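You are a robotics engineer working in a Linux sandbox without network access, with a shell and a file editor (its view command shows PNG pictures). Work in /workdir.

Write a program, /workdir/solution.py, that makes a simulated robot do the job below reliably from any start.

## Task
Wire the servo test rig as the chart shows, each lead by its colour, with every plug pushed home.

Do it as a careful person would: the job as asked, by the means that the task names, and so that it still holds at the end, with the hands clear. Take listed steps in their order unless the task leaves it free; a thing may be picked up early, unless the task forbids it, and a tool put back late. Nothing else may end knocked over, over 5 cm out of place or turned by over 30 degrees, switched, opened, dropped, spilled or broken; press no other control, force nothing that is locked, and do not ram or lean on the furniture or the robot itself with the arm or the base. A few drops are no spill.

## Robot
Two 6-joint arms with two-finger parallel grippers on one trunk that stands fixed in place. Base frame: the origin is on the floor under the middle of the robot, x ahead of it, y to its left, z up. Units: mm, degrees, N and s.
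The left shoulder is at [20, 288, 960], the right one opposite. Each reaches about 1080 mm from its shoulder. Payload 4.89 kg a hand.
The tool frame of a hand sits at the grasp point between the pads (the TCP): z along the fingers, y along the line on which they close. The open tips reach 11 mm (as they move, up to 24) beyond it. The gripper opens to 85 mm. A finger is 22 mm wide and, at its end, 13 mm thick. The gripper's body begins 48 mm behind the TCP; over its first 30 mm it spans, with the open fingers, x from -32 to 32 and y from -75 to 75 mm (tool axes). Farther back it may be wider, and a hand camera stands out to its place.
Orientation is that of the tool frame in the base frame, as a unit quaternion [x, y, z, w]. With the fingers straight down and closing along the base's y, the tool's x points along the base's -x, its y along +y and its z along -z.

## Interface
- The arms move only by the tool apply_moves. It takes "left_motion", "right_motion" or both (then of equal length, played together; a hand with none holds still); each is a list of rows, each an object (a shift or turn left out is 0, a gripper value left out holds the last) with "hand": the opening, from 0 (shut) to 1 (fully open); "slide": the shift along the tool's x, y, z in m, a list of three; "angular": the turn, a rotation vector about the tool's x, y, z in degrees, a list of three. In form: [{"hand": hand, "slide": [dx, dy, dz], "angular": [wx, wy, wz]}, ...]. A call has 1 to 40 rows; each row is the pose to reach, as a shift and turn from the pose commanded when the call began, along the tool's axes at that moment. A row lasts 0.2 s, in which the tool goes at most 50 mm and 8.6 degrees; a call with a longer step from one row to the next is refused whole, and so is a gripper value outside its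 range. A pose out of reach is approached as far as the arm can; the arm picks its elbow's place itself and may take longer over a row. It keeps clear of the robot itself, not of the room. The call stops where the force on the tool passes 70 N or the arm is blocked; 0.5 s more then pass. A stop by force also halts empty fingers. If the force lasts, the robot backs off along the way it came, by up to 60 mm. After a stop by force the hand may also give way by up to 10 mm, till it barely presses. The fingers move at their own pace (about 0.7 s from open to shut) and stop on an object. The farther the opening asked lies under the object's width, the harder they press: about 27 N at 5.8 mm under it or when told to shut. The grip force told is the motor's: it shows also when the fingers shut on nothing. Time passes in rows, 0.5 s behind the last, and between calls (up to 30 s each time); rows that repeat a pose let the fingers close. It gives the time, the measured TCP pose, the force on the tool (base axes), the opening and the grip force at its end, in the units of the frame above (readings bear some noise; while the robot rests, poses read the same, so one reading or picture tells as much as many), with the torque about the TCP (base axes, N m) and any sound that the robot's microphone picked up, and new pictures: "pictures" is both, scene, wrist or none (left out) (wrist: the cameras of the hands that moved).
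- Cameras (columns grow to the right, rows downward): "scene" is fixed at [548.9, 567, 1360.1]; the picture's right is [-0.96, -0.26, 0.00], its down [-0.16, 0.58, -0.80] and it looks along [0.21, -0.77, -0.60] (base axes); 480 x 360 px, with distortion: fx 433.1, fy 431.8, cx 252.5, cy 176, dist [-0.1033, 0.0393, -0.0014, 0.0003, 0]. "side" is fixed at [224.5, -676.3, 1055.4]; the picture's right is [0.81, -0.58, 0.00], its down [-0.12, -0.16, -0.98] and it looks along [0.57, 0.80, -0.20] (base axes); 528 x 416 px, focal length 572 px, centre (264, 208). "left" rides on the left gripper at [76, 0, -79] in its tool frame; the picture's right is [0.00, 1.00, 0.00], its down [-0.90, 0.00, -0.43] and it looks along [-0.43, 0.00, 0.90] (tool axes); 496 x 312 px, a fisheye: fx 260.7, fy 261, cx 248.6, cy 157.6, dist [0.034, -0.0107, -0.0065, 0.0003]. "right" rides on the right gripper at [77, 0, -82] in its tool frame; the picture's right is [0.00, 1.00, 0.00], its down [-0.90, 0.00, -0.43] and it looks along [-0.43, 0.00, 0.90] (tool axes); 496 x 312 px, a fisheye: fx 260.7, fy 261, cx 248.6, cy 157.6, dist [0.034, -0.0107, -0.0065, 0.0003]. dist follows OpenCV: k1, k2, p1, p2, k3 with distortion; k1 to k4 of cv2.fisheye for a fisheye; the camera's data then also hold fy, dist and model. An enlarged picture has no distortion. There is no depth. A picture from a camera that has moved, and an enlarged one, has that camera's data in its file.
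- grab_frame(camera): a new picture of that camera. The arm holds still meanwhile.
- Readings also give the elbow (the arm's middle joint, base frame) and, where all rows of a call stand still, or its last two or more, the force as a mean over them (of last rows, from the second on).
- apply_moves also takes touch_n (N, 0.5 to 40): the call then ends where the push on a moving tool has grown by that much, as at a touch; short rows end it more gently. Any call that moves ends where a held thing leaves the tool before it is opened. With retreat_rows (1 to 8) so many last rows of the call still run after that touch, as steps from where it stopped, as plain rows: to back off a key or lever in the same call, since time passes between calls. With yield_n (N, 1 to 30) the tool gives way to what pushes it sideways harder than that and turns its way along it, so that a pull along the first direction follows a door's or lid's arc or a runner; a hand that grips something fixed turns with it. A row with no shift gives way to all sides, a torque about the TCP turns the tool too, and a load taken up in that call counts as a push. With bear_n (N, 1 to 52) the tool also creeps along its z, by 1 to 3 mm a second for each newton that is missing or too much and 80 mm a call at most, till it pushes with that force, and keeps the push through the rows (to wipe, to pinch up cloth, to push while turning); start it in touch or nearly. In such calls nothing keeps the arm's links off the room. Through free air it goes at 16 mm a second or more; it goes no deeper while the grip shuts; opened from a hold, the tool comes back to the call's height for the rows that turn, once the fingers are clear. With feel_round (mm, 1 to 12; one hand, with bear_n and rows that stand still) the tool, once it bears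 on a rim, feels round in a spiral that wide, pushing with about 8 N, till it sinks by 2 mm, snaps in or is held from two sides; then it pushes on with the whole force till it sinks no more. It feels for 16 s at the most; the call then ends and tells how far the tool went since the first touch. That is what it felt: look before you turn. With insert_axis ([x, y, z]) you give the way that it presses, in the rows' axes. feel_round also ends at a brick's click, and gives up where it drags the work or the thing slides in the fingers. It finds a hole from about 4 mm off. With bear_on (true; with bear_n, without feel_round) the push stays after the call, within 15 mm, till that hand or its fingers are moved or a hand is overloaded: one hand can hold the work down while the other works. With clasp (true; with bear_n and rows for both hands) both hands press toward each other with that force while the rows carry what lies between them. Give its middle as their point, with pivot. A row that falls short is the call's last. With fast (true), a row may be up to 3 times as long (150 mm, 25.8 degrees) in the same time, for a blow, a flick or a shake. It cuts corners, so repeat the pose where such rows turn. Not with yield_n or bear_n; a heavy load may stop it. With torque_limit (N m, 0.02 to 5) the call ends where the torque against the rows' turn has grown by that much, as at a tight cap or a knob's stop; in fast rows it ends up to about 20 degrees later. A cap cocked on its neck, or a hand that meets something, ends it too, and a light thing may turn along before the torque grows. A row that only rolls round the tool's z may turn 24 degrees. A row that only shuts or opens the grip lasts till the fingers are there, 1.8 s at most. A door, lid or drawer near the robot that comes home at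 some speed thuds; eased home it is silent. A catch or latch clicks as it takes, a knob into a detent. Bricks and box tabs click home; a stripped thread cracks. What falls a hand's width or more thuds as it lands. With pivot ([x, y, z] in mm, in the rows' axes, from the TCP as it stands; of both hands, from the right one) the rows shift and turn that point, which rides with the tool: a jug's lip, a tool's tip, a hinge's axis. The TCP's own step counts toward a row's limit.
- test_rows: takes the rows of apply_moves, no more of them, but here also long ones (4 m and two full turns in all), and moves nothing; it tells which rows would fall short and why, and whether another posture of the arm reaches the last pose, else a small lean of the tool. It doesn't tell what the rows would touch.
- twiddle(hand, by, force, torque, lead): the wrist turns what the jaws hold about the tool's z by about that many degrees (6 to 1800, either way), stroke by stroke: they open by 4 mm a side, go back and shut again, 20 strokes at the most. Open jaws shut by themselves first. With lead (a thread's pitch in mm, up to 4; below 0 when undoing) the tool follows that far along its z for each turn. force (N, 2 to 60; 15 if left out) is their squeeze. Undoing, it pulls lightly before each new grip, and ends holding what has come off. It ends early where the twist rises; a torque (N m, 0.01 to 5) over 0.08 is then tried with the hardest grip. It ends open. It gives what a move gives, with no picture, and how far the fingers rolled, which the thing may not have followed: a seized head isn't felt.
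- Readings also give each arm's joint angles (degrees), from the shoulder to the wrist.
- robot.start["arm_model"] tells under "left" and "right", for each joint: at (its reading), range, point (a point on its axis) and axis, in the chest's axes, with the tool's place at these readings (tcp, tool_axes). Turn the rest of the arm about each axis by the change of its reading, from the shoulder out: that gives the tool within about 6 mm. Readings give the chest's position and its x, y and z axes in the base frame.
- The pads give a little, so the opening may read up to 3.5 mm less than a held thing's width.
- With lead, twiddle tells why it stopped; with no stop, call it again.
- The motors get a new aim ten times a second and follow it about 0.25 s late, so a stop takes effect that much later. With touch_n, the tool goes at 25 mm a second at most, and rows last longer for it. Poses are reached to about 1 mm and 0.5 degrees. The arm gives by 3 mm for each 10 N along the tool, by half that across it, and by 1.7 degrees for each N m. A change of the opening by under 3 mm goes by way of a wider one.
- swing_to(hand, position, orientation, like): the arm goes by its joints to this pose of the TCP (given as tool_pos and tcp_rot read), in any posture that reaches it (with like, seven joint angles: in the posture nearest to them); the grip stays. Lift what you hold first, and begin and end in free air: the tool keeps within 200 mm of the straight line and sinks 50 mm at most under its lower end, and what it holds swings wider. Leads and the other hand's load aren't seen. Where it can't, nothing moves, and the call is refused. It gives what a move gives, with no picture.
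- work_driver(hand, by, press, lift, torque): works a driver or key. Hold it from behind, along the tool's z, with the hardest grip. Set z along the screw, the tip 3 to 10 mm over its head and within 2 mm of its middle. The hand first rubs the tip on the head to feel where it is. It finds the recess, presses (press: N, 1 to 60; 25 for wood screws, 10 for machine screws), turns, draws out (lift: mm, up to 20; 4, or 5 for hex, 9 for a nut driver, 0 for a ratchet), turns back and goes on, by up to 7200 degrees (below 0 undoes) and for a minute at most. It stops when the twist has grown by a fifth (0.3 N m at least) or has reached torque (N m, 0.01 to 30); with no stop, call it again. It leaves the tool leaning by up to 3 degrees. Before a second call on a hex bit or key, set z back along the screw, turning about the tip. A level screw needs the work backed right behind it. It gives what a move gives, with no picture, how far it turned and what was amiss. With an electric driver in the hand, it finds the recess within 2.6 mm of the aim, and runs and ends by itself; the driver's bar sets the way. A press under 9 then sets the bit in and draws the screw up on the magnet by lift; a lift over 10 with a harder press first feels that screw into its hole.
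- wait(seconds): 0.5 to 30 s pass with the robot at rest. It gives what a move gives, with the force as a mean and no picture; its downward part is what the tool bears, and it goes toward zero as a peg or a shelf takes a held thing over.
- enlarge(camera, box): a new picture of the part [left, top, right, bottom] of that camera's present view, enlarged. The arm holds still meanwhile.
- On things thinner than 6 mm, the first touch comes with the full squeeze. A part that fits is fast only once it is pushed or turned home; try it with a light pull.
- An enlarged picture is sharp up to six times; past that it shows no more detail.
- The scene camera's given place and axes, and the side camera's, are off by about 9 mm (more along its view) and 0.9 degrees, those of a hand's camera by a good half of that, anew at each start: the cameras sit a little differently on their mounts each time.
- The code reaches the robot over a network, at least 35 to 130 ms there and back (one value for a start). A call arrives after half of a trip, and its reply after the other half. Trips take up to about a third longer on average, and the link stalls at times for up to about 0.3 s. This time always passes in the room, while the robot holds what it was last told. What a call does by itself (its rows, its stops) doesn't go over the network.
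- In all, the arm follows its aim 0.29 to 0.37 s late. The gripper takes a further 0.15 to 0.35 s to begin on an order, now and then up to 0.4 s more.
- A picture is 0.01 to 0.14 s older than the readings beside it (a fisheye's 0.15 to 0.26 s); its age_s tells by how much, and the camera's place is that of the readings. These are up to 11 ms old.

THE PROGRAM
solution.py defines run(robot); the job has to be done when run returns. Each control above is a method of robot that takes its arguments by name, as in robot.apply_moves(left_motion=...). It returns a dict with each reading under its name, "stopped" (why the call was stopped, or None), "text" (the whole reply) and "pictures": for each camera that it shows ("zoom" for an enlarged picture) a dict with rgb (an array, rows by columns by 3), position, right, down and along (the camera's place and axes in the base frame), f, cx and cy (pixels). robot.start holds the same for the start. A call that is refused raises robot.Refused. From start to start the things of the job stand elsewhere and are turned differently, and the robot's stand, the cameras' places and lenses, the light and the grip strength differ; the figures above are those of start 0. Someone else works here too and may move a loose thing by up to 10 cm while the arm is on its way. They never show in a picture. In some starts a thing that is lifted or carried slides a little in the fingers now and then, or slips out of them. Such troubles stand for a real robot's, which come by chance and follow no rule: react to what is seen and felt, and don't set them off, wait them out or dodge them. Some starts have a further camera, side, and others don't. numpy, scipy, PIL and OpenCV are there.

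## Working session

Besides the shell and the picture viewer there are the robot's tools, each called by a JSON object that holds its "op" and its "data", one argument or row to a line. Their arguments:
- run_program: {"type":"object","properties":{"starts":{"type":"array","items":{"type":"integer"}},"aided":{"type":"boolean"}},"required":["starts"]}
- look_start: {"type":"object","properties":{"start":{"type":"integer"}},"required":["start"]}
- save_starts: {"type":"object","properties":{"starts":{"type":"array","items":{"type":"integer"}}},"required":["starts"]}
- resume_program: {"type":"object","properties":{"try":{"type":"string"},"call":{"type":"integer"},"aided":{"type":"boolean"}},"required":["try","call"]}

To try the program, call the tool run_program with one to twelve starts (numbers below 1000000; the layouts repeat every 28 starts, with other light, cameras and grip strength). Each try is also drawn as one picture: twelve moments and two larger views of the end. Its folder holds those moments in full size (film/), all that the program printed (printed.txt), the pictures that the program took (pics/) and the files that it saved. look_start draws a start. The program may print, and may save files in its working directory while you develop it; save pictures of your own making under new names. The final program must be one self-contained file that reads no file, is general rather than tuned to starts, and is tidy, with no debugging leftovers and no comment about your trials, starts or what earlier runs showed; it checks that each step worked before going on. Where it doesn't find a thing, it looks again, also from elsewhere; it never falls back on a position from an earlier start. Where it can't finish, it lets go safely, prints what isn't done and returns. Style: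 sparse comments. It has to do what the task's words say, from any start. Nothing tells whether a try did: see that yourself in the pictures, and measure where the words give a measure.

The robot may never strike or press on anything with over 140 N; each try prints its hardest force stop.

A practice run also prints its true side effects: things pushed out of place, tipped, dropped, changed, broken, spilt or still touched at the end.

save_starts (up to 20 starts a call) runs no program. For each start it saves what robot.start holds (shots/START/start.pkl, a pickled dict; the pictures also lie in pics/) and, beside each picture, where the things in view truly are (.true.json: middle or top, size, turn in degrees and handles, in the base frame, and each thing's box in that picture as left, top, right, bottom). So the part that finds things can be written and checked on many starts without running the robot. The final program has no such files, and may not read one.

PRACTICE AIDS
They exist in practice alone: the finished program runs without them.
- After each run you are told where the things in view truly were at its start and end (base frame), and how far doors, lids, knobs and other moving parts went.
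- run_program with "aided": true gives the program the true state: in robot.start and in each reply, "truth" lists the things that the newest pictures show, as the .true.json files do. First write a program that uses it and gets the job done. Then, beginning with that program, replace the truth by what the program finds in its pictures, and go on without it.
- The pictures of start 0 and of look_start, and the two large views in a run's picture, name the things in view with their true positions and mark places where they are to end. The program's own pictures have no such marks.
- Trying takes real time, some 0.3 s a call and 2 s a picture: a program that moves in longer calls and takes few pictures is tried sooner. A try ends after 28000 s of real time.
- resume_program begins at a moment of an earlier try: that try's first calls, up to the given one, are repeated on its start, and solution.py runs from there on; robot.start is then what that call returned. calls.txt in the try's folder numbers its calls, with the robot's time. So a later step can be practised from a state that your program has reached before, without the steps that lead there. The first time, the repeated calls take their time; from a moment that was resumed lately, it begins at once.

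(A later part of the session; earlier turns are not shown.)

```bash
cd /workdir && cat src/60_job.py src/70_run.py
```

```text
# ---------------------------------------------------------------- the job

def shift(x=0.0, y=0.0, z=0.0):
    return Pose([x, y, z], np.eye(3))


def tips_at(point, axes):
    return Pose(point - FINGER_REACH * axes[:, 2], axes)


class Job:
    def __init__(self, robot):
        self.robot = robot
        self.hands = self.left, self.right = Hand(robot, "left"), Hand(robot, "right")
        self.rig, self.colours, self.home = None, {}, set()
        self.setbacks = Counter()
        self.phantoms = []

    def take(self, hand):
        """Gives the bench to one hand."""
        for other in self.hands:
            if other is not hand:
                other.park()
        return hand

    def hand_for(self, socket):
        return self.left if SOCKETS[socket][1] > 0 else self.right

    def fly(self, hand, pose, opening):
        """To a pose above the leads, by way of a safe height."""
        height = self.rig.bench + 125
        above = pose.shifted(Z * max(0, height - pose.p[2]))
        self.take(hand).go(hand.rise(height), above, pose, opening=opening, rest=2)

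    def prepare(self):
        self.rig = find_rig(self.hands)
        calibrate(self.rig, self.take(self.right), self.hands)
        calibrate(self.rig, self.take(self.left), self.hands)
        wiring = read_chart(self.rig, self.left)
        self.colours = {socket: colour for colour, sockets in wiring.items() for socket in sockets}

    # ------------------------------------------------------------ finding plugs

    def spot(self, plan, colour, most):
        plugs = []
        for likeness, pose in plan.plugs(colour, most):
            pose, fit = fit_plug([plan.view], colour, pose, np.array([4, 4, 1, 4, 4, 10.0]))
            if likeness * fit > 0.33 and self.rig.pose.inverse()(pose.p)[0] < -13:
                plugs.append(Plug(colour, pose, plan, likeness * fit))
        return plugs

    def survey(self, shifted):
        """The loose plugs on the bench; each hand looks at its half, from `shifted` off its usual place."""
        rig, found = self.rig, []
        wanted = {colour for socket, colour in self.colours.items() if socket not in self.home}
        for hand in sorted(self.hands, key=lambda hand: -hand.pose.p[0]):
            low, high = (-75, BENCH_LEFT) if hand is self.left else (BENCH_RIGHT, 20)
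            middle = rig.pose([-BENCH_DEPTH / 2, (low + high) / 2, 6 - SOCKET_HEIGHT])
            self.fly(hand, Pose(middle + (-15, 15 * hand.sign, 210) + shifted, stance(0, 0)), FULL_OPENING)
            size = np.array([BENCH_DEPTH / 2 - 3, (high - low) / 2])
            view = hand.look([middle + (a * size[0], b * size[1], 0) for a in (-1, 1) for b in (-1, 1)])
            plan = Plan(view, middle, *size)
            found += [plug for colour in wanted for plug in self.spot(plan, colour, 3)]
        plugs = []
        for plug in sorted(found, key=lambda plug: -plug.score):
            same = [other.pose.p for other in plugs if other.colour == plug.colour]
            taken = same + [place for colour, place in self.phantoms if colour == plug.colour]
            if len(same) < 2 and all(np.linalg.norm(place - plug.pose.p) > 13 for place in taken):
                plugs.append(plug)
        for plug in plugs:
            plug.weigh_room(plugs)
        return plugs

    def assign(self, plugs):
        """Gives the plugs their sockets, left to left, and drops those that are one too many."""
        for colour in SHAPES:
            free = sorted(s for s in self.colours if self.colours[s] == colour and s not in self.home)
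            ends = [plug for plug in plugs if plug.colour == colour][:len(free)]
            if len(ends) == 2:
                ahead = ends[0].pose.R[:, 0] + ends[1].pose.R[:, 0] + 0.5 * X
                ends.sort(key=lambda plug: np.cross(plug.pose.p, ahead)[2])
            elif ends:
                free.sort(key=lambda socket: np.linalg.norm(self.rig.socket(socket).p - ends[0].pose.p))
            for plug, socket in zip(ends, free):
                plug.socket = socket
        return [plug for plug in plugs if plug.socket is not None]

    def loop(self, colour):
        """Roughly where a lead will lie once both its plugs are in."""
        high, low = (SOCKETS[s][1] for s in sorted(self.colours) if self.colours[s] == colour)
        radius = (high - low) / 2
        depth = 35 + (CABLE_LENGTH - np.pi * radius) / 2
        points = [(-x, y, 0) for x in np.arange(20, depth, 5) for y in (low, high)]
        points += [(-depth - radius * np.sin(t), low + radius * (1 + np.cos(t)), 0) for t in np.linspace(0, np.pi, 30)]
        return self.rig.pose(points)

    def choose(self, plugs):
        """The plug that is easiest to take and whose lead will bury the fewest others."""
        def stuck(plug):
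            return plug.hemmed or not self.rig.easy(plug.pose)

        def cost(plug):
            mates = [other for other in plugs if other.colour == plug.colour and other is not plug]
            total = 6 * stuck(plug) + 1.5 * self.setbacks[plug.socket] + 10 * max(0, 0.55 - plug.score)
            if any(self.colours[socket] == plug.colour for socket in self.home):
                return total - 3
            loop = self.loop(plug.colour)
            for other in plugs:
                if other.colour != plug.colour:
                    gap = np.linalg.norm((loop - other.pose.p)[:, :2], axis=1).min()
                    total += 1.5 * np.clip((40 - gap) / 25, 0, 1)
            for mate in mates:
                side = np.sign(SOCKETS[plug.socket][1] - SOCKETS[mate.socket][1])
                apart = side * (self.rig.socket(plug.socket).p[1] - mate.pose.p[1])
                total += 2 * stuck(mate) - 0.01 * min(apart, 120)
            return total + 3 * (not mates)

        return min(plugs, key=cost)

    def overhead(self, hand, place):
        for back, lean in ((0, 0), (20, 5), (45, 12), (75, 20)):
            pose = Pose(place + (-back, 0, 150), stance(0, lean))
            if hand.reaches(pose):
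                return pose
        return None

    def examine(self, hand, plug, plugs):
        """The same plug, seen from near by and above."""
        pose = self.overhead(hand, plug.pose.p)
        if pose is None:
            raise Trouble(f"a {plug.colour} plug lies out of reach")
        self.fly(hand, pose, FULL_OPENING)
        middle = np.append((plug.pose.p - 25 * X - 25 * plug.pose.R[:, 0])[:2], self.rig.bench + 6)
        view = hand.look([middle + (a, b, 0) for a in (-85, 85) for b in (-95, 95)])
        plan = Plan(view, middle, 110, 120)
        near = [other for other in self.spot(plan, plug.colour, 2)
                if np.linalg.norm(other.pose.p - plug.pose.p) < 14]
        if not near:
            self.phantoms.append((plug.colour, plug.pose.p))
            raise Trouble(f"no {plug.colour} plug is where one was seen")
        near[0].socket = plug.socket
        near[0].weigh_room([other for other in plugs if other is not plug])
        return near[0]

    # ------------------------------------------------------------ handling plugs

    def tow(self, hand, plug):
        """Draws a plug out into the open by its cable; False if there is no way to."""
        planned = plan_tow(plug, self.rig)
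        if planned is None:
            return False
        pinch, end = planned
        yaw = wrap(2 * pinch.yaw) / 2 if abs(pinch.yaw) > 105 else pinch.yaw
        down = tips_at(np.append(pinch.p[:2], self.rig.bench + 0.3), stance(yaw, 0))
        last = np.clip(yaw + wrap(end.yaw - pinch.yaw), -105, 105)
        drawn = tips_at(np.append(end.p[:2], self.rig.bench + 5.5), stance(last, 0))
        if not hand.reaches(down, drawn):
            hand = self.right if hand is self.left else self.left
        self.fly(hand, down.shifted(45 * Z), 15)
        hand.settle(down.shifted(18 * Z), 0.8)
        hand.move(down, step=2, touch_n=4, rest=1)
        if hand.pose.p[2] > down.p[2] + 3:
            raise Trouble(f"something lies on the {plug.colour} cable")
        hand.move(opening=0, rest=2)
        if hand.width < 0.8:
            raise Trouble(f"the {plug.colour} cable was missed")
        hand.move(hand.pose.shifted(5 * Z), step=3)
        hand.move(drawn, step=3, touch_n=3, rest=1)
        hand.move(hand.pose.shifted(-3 * Z), step=2, touch_n=3)
        self.let_go(hand, 14)
        return True

    def let_go(self, hand, opening):
        hand.move(opening=opening, rest=2)
        hand.move(hand.pose.shifted(65 * Z), step=12, rest=1)

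    def grip_pose(self, pose, clearance):
        """The tool pose that holds a plug by its flanks, the tips that far above the bench."""
        pitch = np.degrees(np.arcsin(pose.R[2, 0]))
        axes = stance(pose.yaw, LEAN + pitch)
        tips = pose([-3.5, 0, -1.7])
        tips[2] = max(tips[2], self.rig.bench + clearance + abs(axes[2, 0]) * FINGER_WIDTH / 2)
        return tips_at(tips, axes)

    def pick(self, hand, plug):
        """Takes a plug; returns its pose in the tool frame."""
        clearance, opening = (4.8, 22) if plug.crowded else (1.8, 26)
        self.fly(hand, self.grip_pose(plug.pose, clearance).shifted(70 * Z), opening)
        view = hand.look(plug.pose.p, 36)
        near = self.spot(Plan(view, plug.pose.p, 45, 45), plug.colour, 2)
        near = [other for other in near if np.linalg.norm(other.pose.p - plug.pose.p) < 10]
        if not near:
            raise Trouble(f"the {plug.colour} plug has moved")
        eyes = [plug.plan.view.pose.p, view.pose.p]
        crossing = nearest_point([(eye, unit(seen.pose.p - eye)) for eye, seen in zip(eyes, (plug, near[0]))])
        pose, fit = fit_plug([plug.plan.view, view], plug.colour, Pose(crossing, level(near[0].pose).R),
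                             np.array([3, 3, 3, 8, 8, 5.0]), (2.5, 1.5, 1))
        if fit < 0.6:
            raise Trouble(f"the {plug.colour} plug is not clearly seen")
        if pose.p[2] < self.rig.bench + 7.8 and pose.R[2, 2] > np.cos(np.radians(5)):
            pose = Pose(np.append(pose.p[:2], self.rig.bench + 6), level(pose).R)
            pose, _ = fit_plug([view], plug.colour, pose, np.array([3, 3, 0.01, 0.01, 0.01, 3]), (2, 1))
            pose = level(pose)
        grip = self.grip_pose(pose, clearance)
        hand.go(grip.shifted(18 * Z), step=15)
        hand.settle(grip.shifted(18 * Z))
        hand.move(grip, step=3, touch_n=5, rest=1)
        if hand.pose.p[2] > grip.p[2] + 2:
            raise Trouble(f"the fingers met something beside the {plug.colour} plug")
        hand.move(opening=0, rest=2)
        if not 15.0 < hand.width < 16.55:
            raise Trouble(f"the {plug.colour} plug is not held by its flanks")
        return Pose(hand.pose.inverse()(pose.p) * (1, 0, 1), stance().T)

    def slip(self, hand, colour, held):
        """By how many mm the plug is seen to be off its place in the fingers."""
        pose = hand.pose @ held
        view = hand.look(pose.p, 26)
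        fits = [fit_plug([view], colour, pose @ shift(x), np.array([2, 1, 0.01, 0.5, 4, 0.5]), (2, 1.2, 0.8), False)
                for x in (0, -3.5, 3.5, -7, 7)]
        seen, fit = max(fits, key=lambda fit: fit[1] - 0.02 * np.linalg.norm(fit[0].p - pose.p))
        change = pose.inverse() @ seen
        tint = {name: view.sample(pose(grid(np.array([4, 0, 6.0]), Y, X, 8, 16, 2)), name) for name in SHAPES}
        foreign = sum((tint[name] > 0.65).mean() for name in SHAPES if name not in (colour, "white"))
        return change, fit, foreign

    def carry(self, hand, plug, held):
        """Brings the held plug before its socket."""
        start, socket = hand.pose, self.rig.socket(plug.socket)
        back = start.shifted(2 * Z - (20 if plug.nose_caught else 4) * (start @ held).R[:, 0])
        lifted = back.shifted(Z * (socket.p[2] + 16 - (back @ held).p[2]))
        before = socket @ shift(-FRONT - plug.nose - 14) @ held.inverse()
        over = before.shifted(16 * Z - 8 * socket.R[:, 0])
        try:
            hand.go(back, lifted, step=8)
            hand.go(over, before, step=8, touch_n=4, rest=1)
            change, fit, foreign = self.slip(hand, plug.colour, held)
            if hand.width < 14 or fit < 0.5 or foreign > 0.04 or abs(change.p[0]) > 2.2 or abs(rotvec(change.R)[1]) > 9:
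                raise Trouble(f"the {plug.colour} plug does not sit right in the fingers")
        except Trouble:
            if hand.width > 8:
                hand.move(hand.pose.shifted(Z * max(0, lifted.p[2] - hand.pose.p[2])), lifted, step=10)
                hand.move(back, step=4, touch_n=3)
            raise

    def push_home(self, hand, held, socket, nose):
        """Pushes the held plug in until it snaps; feels for the hole if it has to."""
        def at(gap):
            return self.rig.socket(socket) @ shift(-FRONT - gap) @ held.inverse()

        def gap():
            return (at(0).p - hand.pose.p) @ self.rig.pose.R[:, 0]

        reply = hand.move(at(-3.5), step=1.5, touch_n=22, rest=1)
        if "snap" in reply["text"] or gap() < 1.5:
            return True
        hand.move(at(nose + 2), step=3)
        axis = list(hand.pose.R.T @ self.rig.pose.R[:, 0])
        reply = hand.move(bear_n=20, feel_round=4, insert_axis=axis, rest=2)
        return "snap" in reply["text"] or gap() < 1.5

    def plug_in(self, hand, plug):
        held = self.pick(hand, plug)
        self.carry(hand, plug, held)
        socket = self.rig.socket(plug.socket)
        hand.settle(socket @ shift(-FRONT - plug.nose - 3) @ held.inverse(), 0.4)
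        if not self.push_home(hand, held, plug.socket, plug.nose):
            away = socket @ shift(-70, 0, 4) @ held.inverse()
            hand.move(away, step=6)
            hand.move(away.shifted(-26 * Z), step=3, touch_n=3)
            raise Trouble(f"the {plug.colour} plug did not go into {SOCKETS[plug.socket][0]}")
        self.let_go(hand, 24)
        if not self.check(plug.socket, hand):
            raise Trouble(f"the {plug.colour} plug did not stay in {SOCKETS[plug.socket][0]}")

    # ------------------------------------------------------------ plugs in their sockets

    def gap(self, hand, socket):
        """How far the plug in a socket stands off the face; None if none is seen there."""
        colour, seated = self.colours[socket], self.rig.socket(socket) @ shift(-FRONT)
        above = self.grip_pose(seated, 0).shifted(65 * Z)
        if np.linalg.norm(hand.pose.p - above.p) > 8:
            self.fly(hand, above, 24)
        view = hand.look(seated.p, 34)
        fits = [fit_plug([view], colour, seated @ shift(-x), np.array([2, 1, 0.05, 1, 1, 1.5]), (2, 1.2, 0.8))
                for x in (0, 3, 6, 9)]
        pose, fit = max(fits, key=lambda fit: fit[1])
        return -seated.inverse()(pose.p)[0] if fit > 0.55 else None

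    def check(self, socket, hand=None):
        """Looks whether a socket's plug is home, and pushes it again if it stands out."""
        hand = hand or self.hand_for(socket)
        self.home.discard(socket)
        gap = self.gap(hand, socket)
        for _ in range(2):
            if gap is None or gap < 1.3:
                break
            pose = self.rig.socket(socket) @ shift(-FRONT - gap)
            grip = self.grip_pose(pose, 0)
            hand.go(grip.shifted(22 * Z), step=12, opening=24)
            hand.settle(grip.shifted(22 * Z))
            hand.go(grip, step=3, touch_n=5, rest=1)
            hand.move(opening=0, rest=2)
            hand.move(hand.pose.shifted((gap + 3.5) * pose.R[:, 0]), step=1, touch_n=18, rest=1)
            self.let_go(hand, 24)
            gap = self.gap(hand, socket)
        if gap is not None and gap < 2:
            self.home.add(socket)
        return socket in self.home

    # ------------------------------------------------------------ all together

    def advance(self, plugs):
        """Seats the best of the loose plugs, or frees it first."""
        plug = self.choose(plugs)
        socket, hand = plug.socket, self.hand_for(plug.socket)
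        seated = self.grip_pose(self.rig.socket(socket) @ shift(-FRONT), 0)
        able = [hand for hand in sorted(self.hands, key=lambda other: other is not hand)
                if hand.reaches(self.grip_pose(plug.pose, 2), self.grip_pose(plug.pose, 72), seated)]
        hand = able[0] if able else min(self.hands, key=lambda hand: abs(plug.pose.p[1] - 300 * hand.sign))
        setbacks = self.setbacks[socket]
        self.setbacks[socket] += 1
        try:
            plug = self.examine(hand, plug, plugs)
            possible = able and self.rig.easy(plug.pose)
            if (not possible or plug.hemmed and setbacks % 4 < 3 or setbacks % 4 == 2) and self.tow(hand, plug):
                return
            if possible:
                self.plug_in(hand, plug)
        except Trouble as trouble:
            print(f"Trying again: {trouble}.")
            self.release()

    def release(self):
        for hand in self.hands:
            if hand.pose.p[2] < self.rig.bench + 100:
                self.let_go(hand, max(hand.width + 7, 14))

    def work(self):
        fruitless = 0
        for _ in range(MOST_ROUNDS):
            if len(self.home) == len(self.colours):
                if all([self.check(socket) for socket in sorted(self.home)]):
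                    return
            plugs = self.survey(SURVEY_SHIFTS[fruitless])
            for colour in SHAPES:
                home = [socket for socket in self.home if self.colours[socket] == colour]
                if len(home) + sum(plug.colour == colour and plug.score > 0.55 for plug in plugs) > 2:
                    for socket in home:
                        self.check(socket)
            plugs = self.assign(plugs)
            if plugs:
                fruitless = 0
                self.advance(plugs)
                continue
            fruitless += 1
            self.phantoms.clear()
            if fruitless == len(SURVEY_SHIFTS):
                return
            for socket in set(self.colours) - self.home:
                self.check(socket)


def run(robot):
    job = Job(robot)
    try:
        job.prepare()
        job.work()
    except (Trouble, robot.Refused) as trouble:
        print(f"Stopped: {trouble}.")
    job.release()
    for hand in job.hands:
        hand.park()
    for socket, colour in job.colours.items():
        if socket not in job.home:
            print(f"Not done: the {colour} lead is not in {SOCKETS[socket][0]}.")
```

```bash
cd /workdir && cat dev_log.py dev_hooks.py ld.py mk.sh
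```

```text
# ---- dev harness
import pickle, time, traceback
np.set_printoptions(precision=1, suppress=True, linewidth=200)
LOG=[]
class Spy:
    def __init__(s,r): s.r=r; s.start=r.start; s.Refused=r.Refused; s.truth=r.start.get('truth'); s.n=0; s.t=0
    def __getattr__(s,k):
        f=getattr(s.r,k)
        def g(**kw):
            o=f(**kw); s.n+=1; s.t=o.get('time',s.t)
            if o.get('pictures'): s.truth=o.get('truth')
            h=[l for l in o['text'].split('\n') if l.startswith('heard')]
            if h: print('   [%d]'%s.n,h)
            return o
        return g
def plain(v):
    if isinstance(v,View): return dict(T='View',picture=v.picture,pose=plain(v.pose))
    if isinstance(v,Pose): return dict(T='Pose',p=v.p,R=v.R)
    if isinstance(v,(list,tuple)): return [plain(a) for a in v]
    if isinstance(v,dict): return {k:plain(a) for k,a in v.items()}
    return v
def note(kind,**kw): LOG.append(plain(dict(kw,kind=kind)))
def dump(): pickle.dump(LOG,open('log.pkl','wb'))

import builtins,sys
OUT=open('out.txt','w')
def print(*a,**k): builtins.print(*a,file=OUT,flush=True)

# ---- dev hooks (log only; the truth never reaches the program)
def true_plugs(truth):
    out=[]
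    for t in truth or []:
        if t['name'].endswith('rig plug'):
            c=t['name'].split()[0]
            R=turn(Z,t['yaw']+90)@turn(Y,t['tilt']-90)
            out.append(dict(colour=c,pose=Pose(np.array(t['centre'])+R[:,0]*((12-NOSES[SHAPES[c]])/2-0.85),R),t=t))
    return out
def terr(robot,c,P):
    ts=[q for q in true_plugs(robot.truth) if q['colour']==c]
    if not ts: return ''
    q=min(ts,key=lambda q:np.linalg.norm(q['pose'].p-P.p)); d=P.inverse()@q['pose']
    return 'true%s yaw%+.0f tilt%d'%(d.p,wrap(q['pose'].yaw-P.yaw),q['t']['tilt'])
CTX=['']
def hook(cls,name,after=None,before=None):
    f=getattr(cls,name)
    def g(s,*a,**k):
        CTX.append(name)
        if before: before(s,*a,**k)
        try: r=f(s,*a,**k)
        finally: CTX.pop()
        if after: after(s,r,*a,**k)
        return r
    setattr(cls,name,g)
def T(r): return '[%d t=%.0f]'%(r.n,r.t)
def a_look(h,v,*a,**k): note(CTX[-1],view=v,truth=h.robot.truth,tool=h.pose,side=h.side,n=h.robot.n,width=h.width,rig=JOB[0].rig.pose if JOB[0].rig else None)
JOB=[None]
_look=Hand.look
def look2(h,*a,**k):
    v=_look(h,*a,**k); a_look(h,v); return v
Hand.look=look2
def pd(p): return '%s(%d,%d|%d s%.2f%s%s%s)'%(p.colour[0],*(p.pose.p-JOB[0].rig.pose.p)[:2],p.pose.yaw,p.score,' HEM' if p.hemmed else '',' cr' if p.crowded else '',' nose' if p.nose_caught else '')
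def a_move(h,r,*path,**k):
    if r['stopped'] or k.get('touch_n',0)>=15 or k.get('opening')==0 or 'feel_round' in k:
        print('     %s %s %s F%s w%.1f %s %s'%(CTX[-1],T(h.robot),h.pose.p-JOB[0].rig.pose.p if JOB[0].rig else '',h.force,h.width,str(r['stopped'])[:70] if r['stopped'] else '','FEEL' if 'feel_round' in k else ''))
_move=Hand.move
def move2(h,*path,**k):
    r=_move(h,*path,**k); a_move(h,r,*path,**k); return r
Hand.move=move2
hook(Job,'prepare',before=lambda s:JOB.__setitem__(0,s),after=lambda s,r:print('RIG',s.rig.pose.p,round(s.rig.pose.yaw,2),s.left.mount_error,s.right.mount_error,s.colours,T(s.robot)))
hook(Job,'survey',after=lambda s,r,*a:print('survey',T(s.robot),' '.join(pd(p) for p in r)))
def a_exam(s,r,h,*a):
    print('  examine',T(s.robot),h.side,pd(r),'->',SOCKETS[r.socket][0],terr(s.robot,r.colour,r.pose)); LOG[-1].update(plain(dict(colour=r.colour,pose=r.pose,clutter=r.clutter,origin=r.plan.points[0,0])))
hook(Job,'examine',after=a_exam)
hook(Job,'tow',after=lambda s,r,*a:print('   tow',r))
_pt=plan_tow
def plan_tow(plug,rig):
    r=_pt(plug,rig)
    if r: print('   plan_tow pinch',r[0].p-rig.pose.p,round(r[0].yaw),'end',r[1].p-rig.pose.p,round(r[1].yaw))
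    LOG[-1].update(plain(dict(tow=r,cable=plug.cable()))); return r
def a_pick(s,r,h,p): print('   pick held',r.p,terr(s.robot,p.colour,h.pose@r))
hook(Job,'pick',after=a_pick)
def a_slip(s,r,h,c,held): print('   slip',r[0].p,rotvec(r[0].R),'fit %.2f foreign %.3f'%r[1:],terr(s.robot,c,h.pose@held)); LOG[-1].update(plain(dict(colour=c,held=held)))
hook(Job,'slip',after=a_slip)
def a_gap(s,r,h,k): print('   gap',SOCKETS[k][0],r if r is None else round(r,2),terr(s.robot,s.colours[k],s.rig.socket(k)@shift(-FRONT))); LOG[-1].update(dict(colour=s.colours[k],socket=k))
hook(Job,'gap',after=a_gap)
for n in ('carry','push_home','check','let_go'): hook(Job,n)
_rc=read_chart
def read_chart(*a):
    CTX.append('chart'); r=_rc(*a); CTX.pop(); return r
_run=run
def run(robot):
    robot=Spy(robot)
    try: _run(robot)
    except Exception: traceback.print_exc(file=OUT);OUT.flush();builtins.print('EXC')
    print('END',T(robot),sorted(JOB[0].home)); builtins.print('home',len(JOB[0].home),'setbacks',sum(JOB[0].setbacks.values())-8,'t',round(robot.t))
    dump()
import pickle,glob,numpy as np,cv2
exec(''.join(open(f).read() for f in sorted(glob.glob('/workdir/src/*.py'))))
np.set_printoptions(precision=1, suppress=True, linewidth=200)
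def revive(v):
        if v.get('T')=='View': return View(v['picture'],revive(v['pose']))
        if v.get('T')=='Pose': return Pose(v['p'],v['R'])
        return {k:revive(a) for k,a in v.items()}
    if isinstance(v,list): return [revive(a) for a in v]
    return v
def load(run,kind=None):
    return [revive(e) for e in pickle.load(open(f'{run}/log.pkl','rb')) if kind is None or e['kind'] in kind]
def true_plugs(truth):
    out=[]
    for t in truth or []:
        if t['name'].endswith('rig plug'):
            c=t['name'].split()[0]
            R=turn(Z,t['yaw']+90)@turn(Y,t['tilt']-90)
            out.append(dict(colour=c,pose=Pose(np.array(t['centre'])+R[:,0]*((12-NOSES[SHAPES[c]])/2-0.85),R),t=t))
    return out
def sheet(ims,cols,out='v/a.png',size=None,labels=None):
    T=[]
    for i,im in enumerate(ims):
        im=np.clip(im,0,255).astype(np.uint8)
        if im.ndim==2: im=np.dstack([im]*3)
        if size: im=cv2.resize(im,size if isinstance(size,tuple) else (size,size),interpolation=cv2.INTER_AREA)
        im=np.ascontiguousarray(im[:,:,::-1])
        if labels: cv2.putText(im,str(labels[i]),(3,14),0,0.45,(0,255,255),1)
        T.append(im)
    while len(T)%cols:T.append(T[0]*0)
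    cv2.imwrite(out,np.vstack([np.hstack(T[j:j+cols]) for j in range(0,len(T),cols)]))
cd /workdir; cat src/*.py dev_log.py dev_hooks.py > solution.py; python3 -c "import ast;ast.parse(open('solution.py').read())"; python3 -m pyflakes solution.py 2>/dev/null | head
```

```bash
cd /workdir && cat runs/013_start7/out.txt; ls runs/013_start7
```

```text
RIG [862.6  70.2 772.5] -0.14 [  2.8   5.7 -11.6  -0.1  -0.1  -0.2] [-6.7  0.3 18.9 -0.2 -0.  -0. ] {0: 'white', 2: 'white', 1: 'red', 3: 'red', 5: 'yellow', 6: 'yellow', 7: 'blue', 8: 'blue'} [37 t=62]
survey [43 t=75] r(-35,114|-3 s0.97) w(-139,120|-2 s0.90 HEM cr nose) w(-142,51|-3 s0.86 HEM cr nose) y(-67,-93|-31 s0.85) r(-39,46|-3 s0.82) b(-58,-268|-8 s0.80 cr) b(-51,-200|-7 s0.77) y(-30,-36|-33 s0.63)
  examine [48 t=81] right b(-50,-201|-6 s0.90) -> ELBOW OUT true[ 0.3 -0.4  0.1] yaw-0 tilt90
     pick [56 t=93] [ -58.5 -200.7   -1.3] F[-0.4 -0.5  0.2] w16.1  
   pick held [-3.2 -0.  23.8] true[ 0.7 -0.4 -0.5] yaw-0 tilt90
   slip [ 1.3 -0.   0. ] [-0.   1.1  0. ] fit 0.99 foreign 0.000 true[1.2 0.1 0.1] yaw-0 tilt90
   [61] ['heard: snap']
     push_home [61 t=103] [ -20.1 -149.    23.2] F[-18.   -3.2   2.5] w16.1  
   gap ELBOW OUT -0.09 true[-0.1 -0.2 -0.5] yaw+0 tilt90
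survey [69 t=119] r(-36,114|-3 s0.96) y(-67,-94|-33 s0.89) w(-139,120|-2 s0.88 HEM cr nose) r(-39,46|-3 s0.85) w(-143,51|-4 s0.84 HEM cr nose) b(-57,-266|-22 s0.80) y(-31,-37|-32 s0.60)
  examine [75 t=129] right b(-56,-266|-21 s0.95) -> WRIST IN true[ 1.  -0.5  0.2] yaw-0 tilt90
     pick [83 t=141] [ -65.2 -264.1   -1.8] F[0.4 1.1 0.8] w15.9  
   pick held [-3.9  0.  23.5] true[ 1.2  0.3 -0.5] yaw+0 tilt90
   slip [0.7 0.2 0. ] [ 0.   1.2 -0. ] fit 1.00 foreign 0.000 true[1.1 0.2 0.1] yaw+0 tilt90
   [90] ['heard: snap']
     push_home [90 t=154] [ -20.9 -200.9   22.4] F[-14.3  -4.7   2.2] w15.9  
   gap WRIST IN -0.34 true[ 0.  -0.2 -0.5] yaw+0 tilt90
survey [98 t=169] r(-35,114|-3 s0.97) w(-139,120|-2 s0.90 HEM cr nose) w(-142,51|-4 s0.85 HEM cr nose) y(-67,-93|-33 s0.84) r(-39,46|-3 s0.83) y(-31,-36|-32 s0.58)
  examine [105 t=181] right y(-67,-94|-32 s0.92) -> ELBOW IN true[ 0.5 -0.8  0. ] yaw-0 tilt90
     pick [112 t=194] [-76.5 -90.4  -2.7] F[0.2 0.4 0.9] w15.6  
   pick held [-5.1  0.  22.8] true[ 0.4  0.5 -0.5] yaw-0 tilt90
   slip [0.5 0.4 0. ] [ 0.   1.8 -0.1] fit 0.98 foreign 0.000 true[ 0.4  0.1 -0.9] yaw-1 tilt90
   [118] ['heard: snap']
     push_home [118 t=204] [ -21.6 -110.9   21.4] F[-12.1  -3.    1.9] w15.6  
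   gap ELBOW IN 0.38 true[-0.2 -0.2 -0.5] yaw+0 tilt90
survey [127 t=220] r(-35,114|-3 s0.95) w(-139,120|-2 s0.89 HEM cr nose) w(-142,51|-4 s0.83 HEM cr nose) r(-39,46|-3 s0.80) y(-30,-41|-5 s0.78)
  examine [134 t=231] right y(-29,-42|-8 s0.94 nose) -> CH 2 true[ 0.1 -0.8 -0.2] yaw+0 tilt90
     pick [142 t=243] [-37.7 -41.5  -1.7] F[-0.3  0.6  0.7] w15.7  
   pick held [-3.   0.  23.4] true[ 0.2 -0.4 -0.5] yaw+0 tilt90
   slip [ 0.1  0.4 -0. ] [ 0.   2.3 -0.1] fit 0.99 foreign 0.000 true[ 0.1  0.7 -0.4] yaw+0 tilt90
   [149] ['heard: snap']
     push_home [149 t=255] [-19.4 -58.1  22.4] F[-14.2  -1.3   2.3] w15.7  
   gap CH 2 0.17 true[ 0.7 -0.2 -0.5] yaw+0 tilt90
survey [157 t=269] r(-35,114|-3 s0.96) w(-142,51|-4 s0.88 HEM cr nose) w(-139,120|-2 s0.87 HEM cr nose) r(-39,46|-3 s0.85)
  examine [162 t=274] left r(-40,46|-3 s0.95) -> POWER true[-0.3 -1.  -1.3] yaw+0 tilt90
     pick [170 t=286] [-49.4  46.8  -2. ] F[ 0.   0.1 -0.1] w16.0  
   pick held [-5.   0.  23.5] true[-0.7 -0.5 -0.5] yaw+0 tilt90
   slip [-0.3  0.6 -0. ] [ 0.   0.8 -0.1] fit 1.00 foreign 0.000 true[-0.5  0.3 -1. ] yaw+0 tilt91
   [177] ['heard: snap']
     push_home [177 t=297] [-20.7  19.4  21.9] F[-6.4 -2.2 -1.2] w16.0  
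   gap POWER -0.37 true[-0.  -0.2 -0.5] yaw+0 tilt90
survey [185 t=312] r(-37,114|-7 s0.92) w(-137,117|1 s0.85 HEM cr nose) w(-142,51|-4 s0.63 HEM cr nose)
  examine [191 t=320] left r(-37,114|-7 s0.93) -> SUPPLY OUT true[-0.  -0.8 -0.8] yaw-0 tilt90
     pick [199 t=332] [-45.6 115.8  -1.8] F[-0.1  0.  -0.4] w16.0  
   pick held [-3.5 -0.  23.4] true[ 0.1 -0.9 -0.5] yaw-1 tilt90
   slip [-0.2  0.1 -0. ] [-0.   1.2  0. ] fit 1.00 foreign 0.000 true[-0.1  0.1 -0. ] yaw+0 tilt90
   [206] ['heard: snap']
     push_home [206 t=343] [-19.3 122.7  22.1] F[-6.6 -3.8  1.3] w16.0  
   gap SUPPLY OUT -0.06 true[-0.3 -0.2 -0.5] yaw+0 tilt90
survey [214 t=358] w(-136,112|-3 s0.75 HEM cr nose) w(-142,52|-4 s0.67 HEM cr)
  examine [221 t=367] left w(-136,112|-3 s0.77 HEM cr nose) -> JOYSTICK OUT true[-0.2 -0.9 -0.4] yaw-0 tilt90
   plan_tow pinch [-162.6  113.6  -24.1] -3 end [-197.6  115.2  -24.1] -3
     tow [227 t=380] [-163.3  114.1   -5.8] F[ 1.  -0.7  0. ] w6.9  
   tow True
survey [237 t=399] w(-170,114|-3 s0.94) w(-142,51|-4 s0.65 HEM cr nose)
  examine [244 t=407] left w(-171,114|-3 s0.92) -> JOYSTICK OUT true[ 0.2 -0.2 -0.4] yaw+0 tilt90
     pick [252 t=419] [-178.4  116.4   -1.3] F[ 0.3 -0.2  0.2] w16.1  
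   pick held [-2.6 -0.  23.7] true[ 0.  -1.3 -0.5] yaw+0 tilt90
   slip [0.1 0.2 0. ] [ 0.  -1.2 -0. ] fit 1.00 foreign 0.000 true[ 0.5 -0.2 -0.6] yaw-0 tilt90
   [259] ['heard: snap']
     push_home [259 t=435] [-18.8 191.8  23. ] F[-13.5  -1.4   2.5] w16.1  
   gap JOYSTICK OUT 0.28 true[ 0.1 -0.2 -0.5] yaw+0 tilt90
survey [267 t=449] w(-143,52|-4 s0.67 HEM cr nose)
  examine [273 t=457] left w(-142,52|-3 s0.71 HEM cr) -> PAD true[-0.4 -0.4 -0.3] yaw+0 tilt90
   plan_tow pinch [-168.5   53.8  -24.2] -7 end [-203.3   58.   -24.2] -6
     tow [279 t=470] [-167.8   53.8   -5.9] F[-0.8 -0.2 -0.2] w6.8  
   tow True
survey [289 t=489] w(-186,43|-58 s0.92)
  examine [295 t=496] left w(-187,43|-58 s0.83) -> PAD true[ 0.3 -0.3 -0.2] yaw+1 tilt90
     pick [303 t=510] [-191.7   51.3   -2.3] F[0.7 0.  0.3] w15.9  
   pick held [-4.1  0.  23. ] true[ 0.4 -0.2 -0.5] yaw+1 tilt90
   slip [-0.1  0.1  0. ] [ 0.  -0.4 -0. ] fit 1.00 foreign 0.000 true[ 0.5 -0.6 -0.3] yaw-1 tilt90
   [310] ['heard: snap']
     push_home [310 t=526] [-20.1  57.3  22.2] F[-12.2   1.8   2.2] w15.9  
   gap PAD -0.3 true[ 0.4 -1.2 -0.5] yaw+0 tilt90
   gap JOYSTICK OUT 0.55 true[ 0.1 -0.2 -0.5] yaw+0 tilt90
   gap SUPPLY OUT 0.35 true[-0.3 -0.2 -0.5] yaw+0 tilt90
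   gap PAD -0.01 true[ 0.4 -1.2 -0.5] yaw+0 tilt90
   gap POWER -0.47 true[-0.  -0.2 -0.5] yaw+0 tilt90
   gap CH 2 -0.17 true[ 0.7 -0.2 -0.5] yaw+0 tilt90
   gap ELBOW IN 0.1 true[-0.2 -0.2 -0.5] yaw+0 tilt90
   gap ELBOW OUT -0.05 true[-0.1 -0.2 -0.5] yaw+0 tilt90
   gap WRIST IN 0.07 true[ 0.  -0.2 -0.5] yaw+0 tilt90
END [331 t=560] [0, 1, 2, 3, 5, 6, 7, 8]
calls.txt
film
film.png
log.pkl
out.txt
pics
printed.txt
solution.py
```

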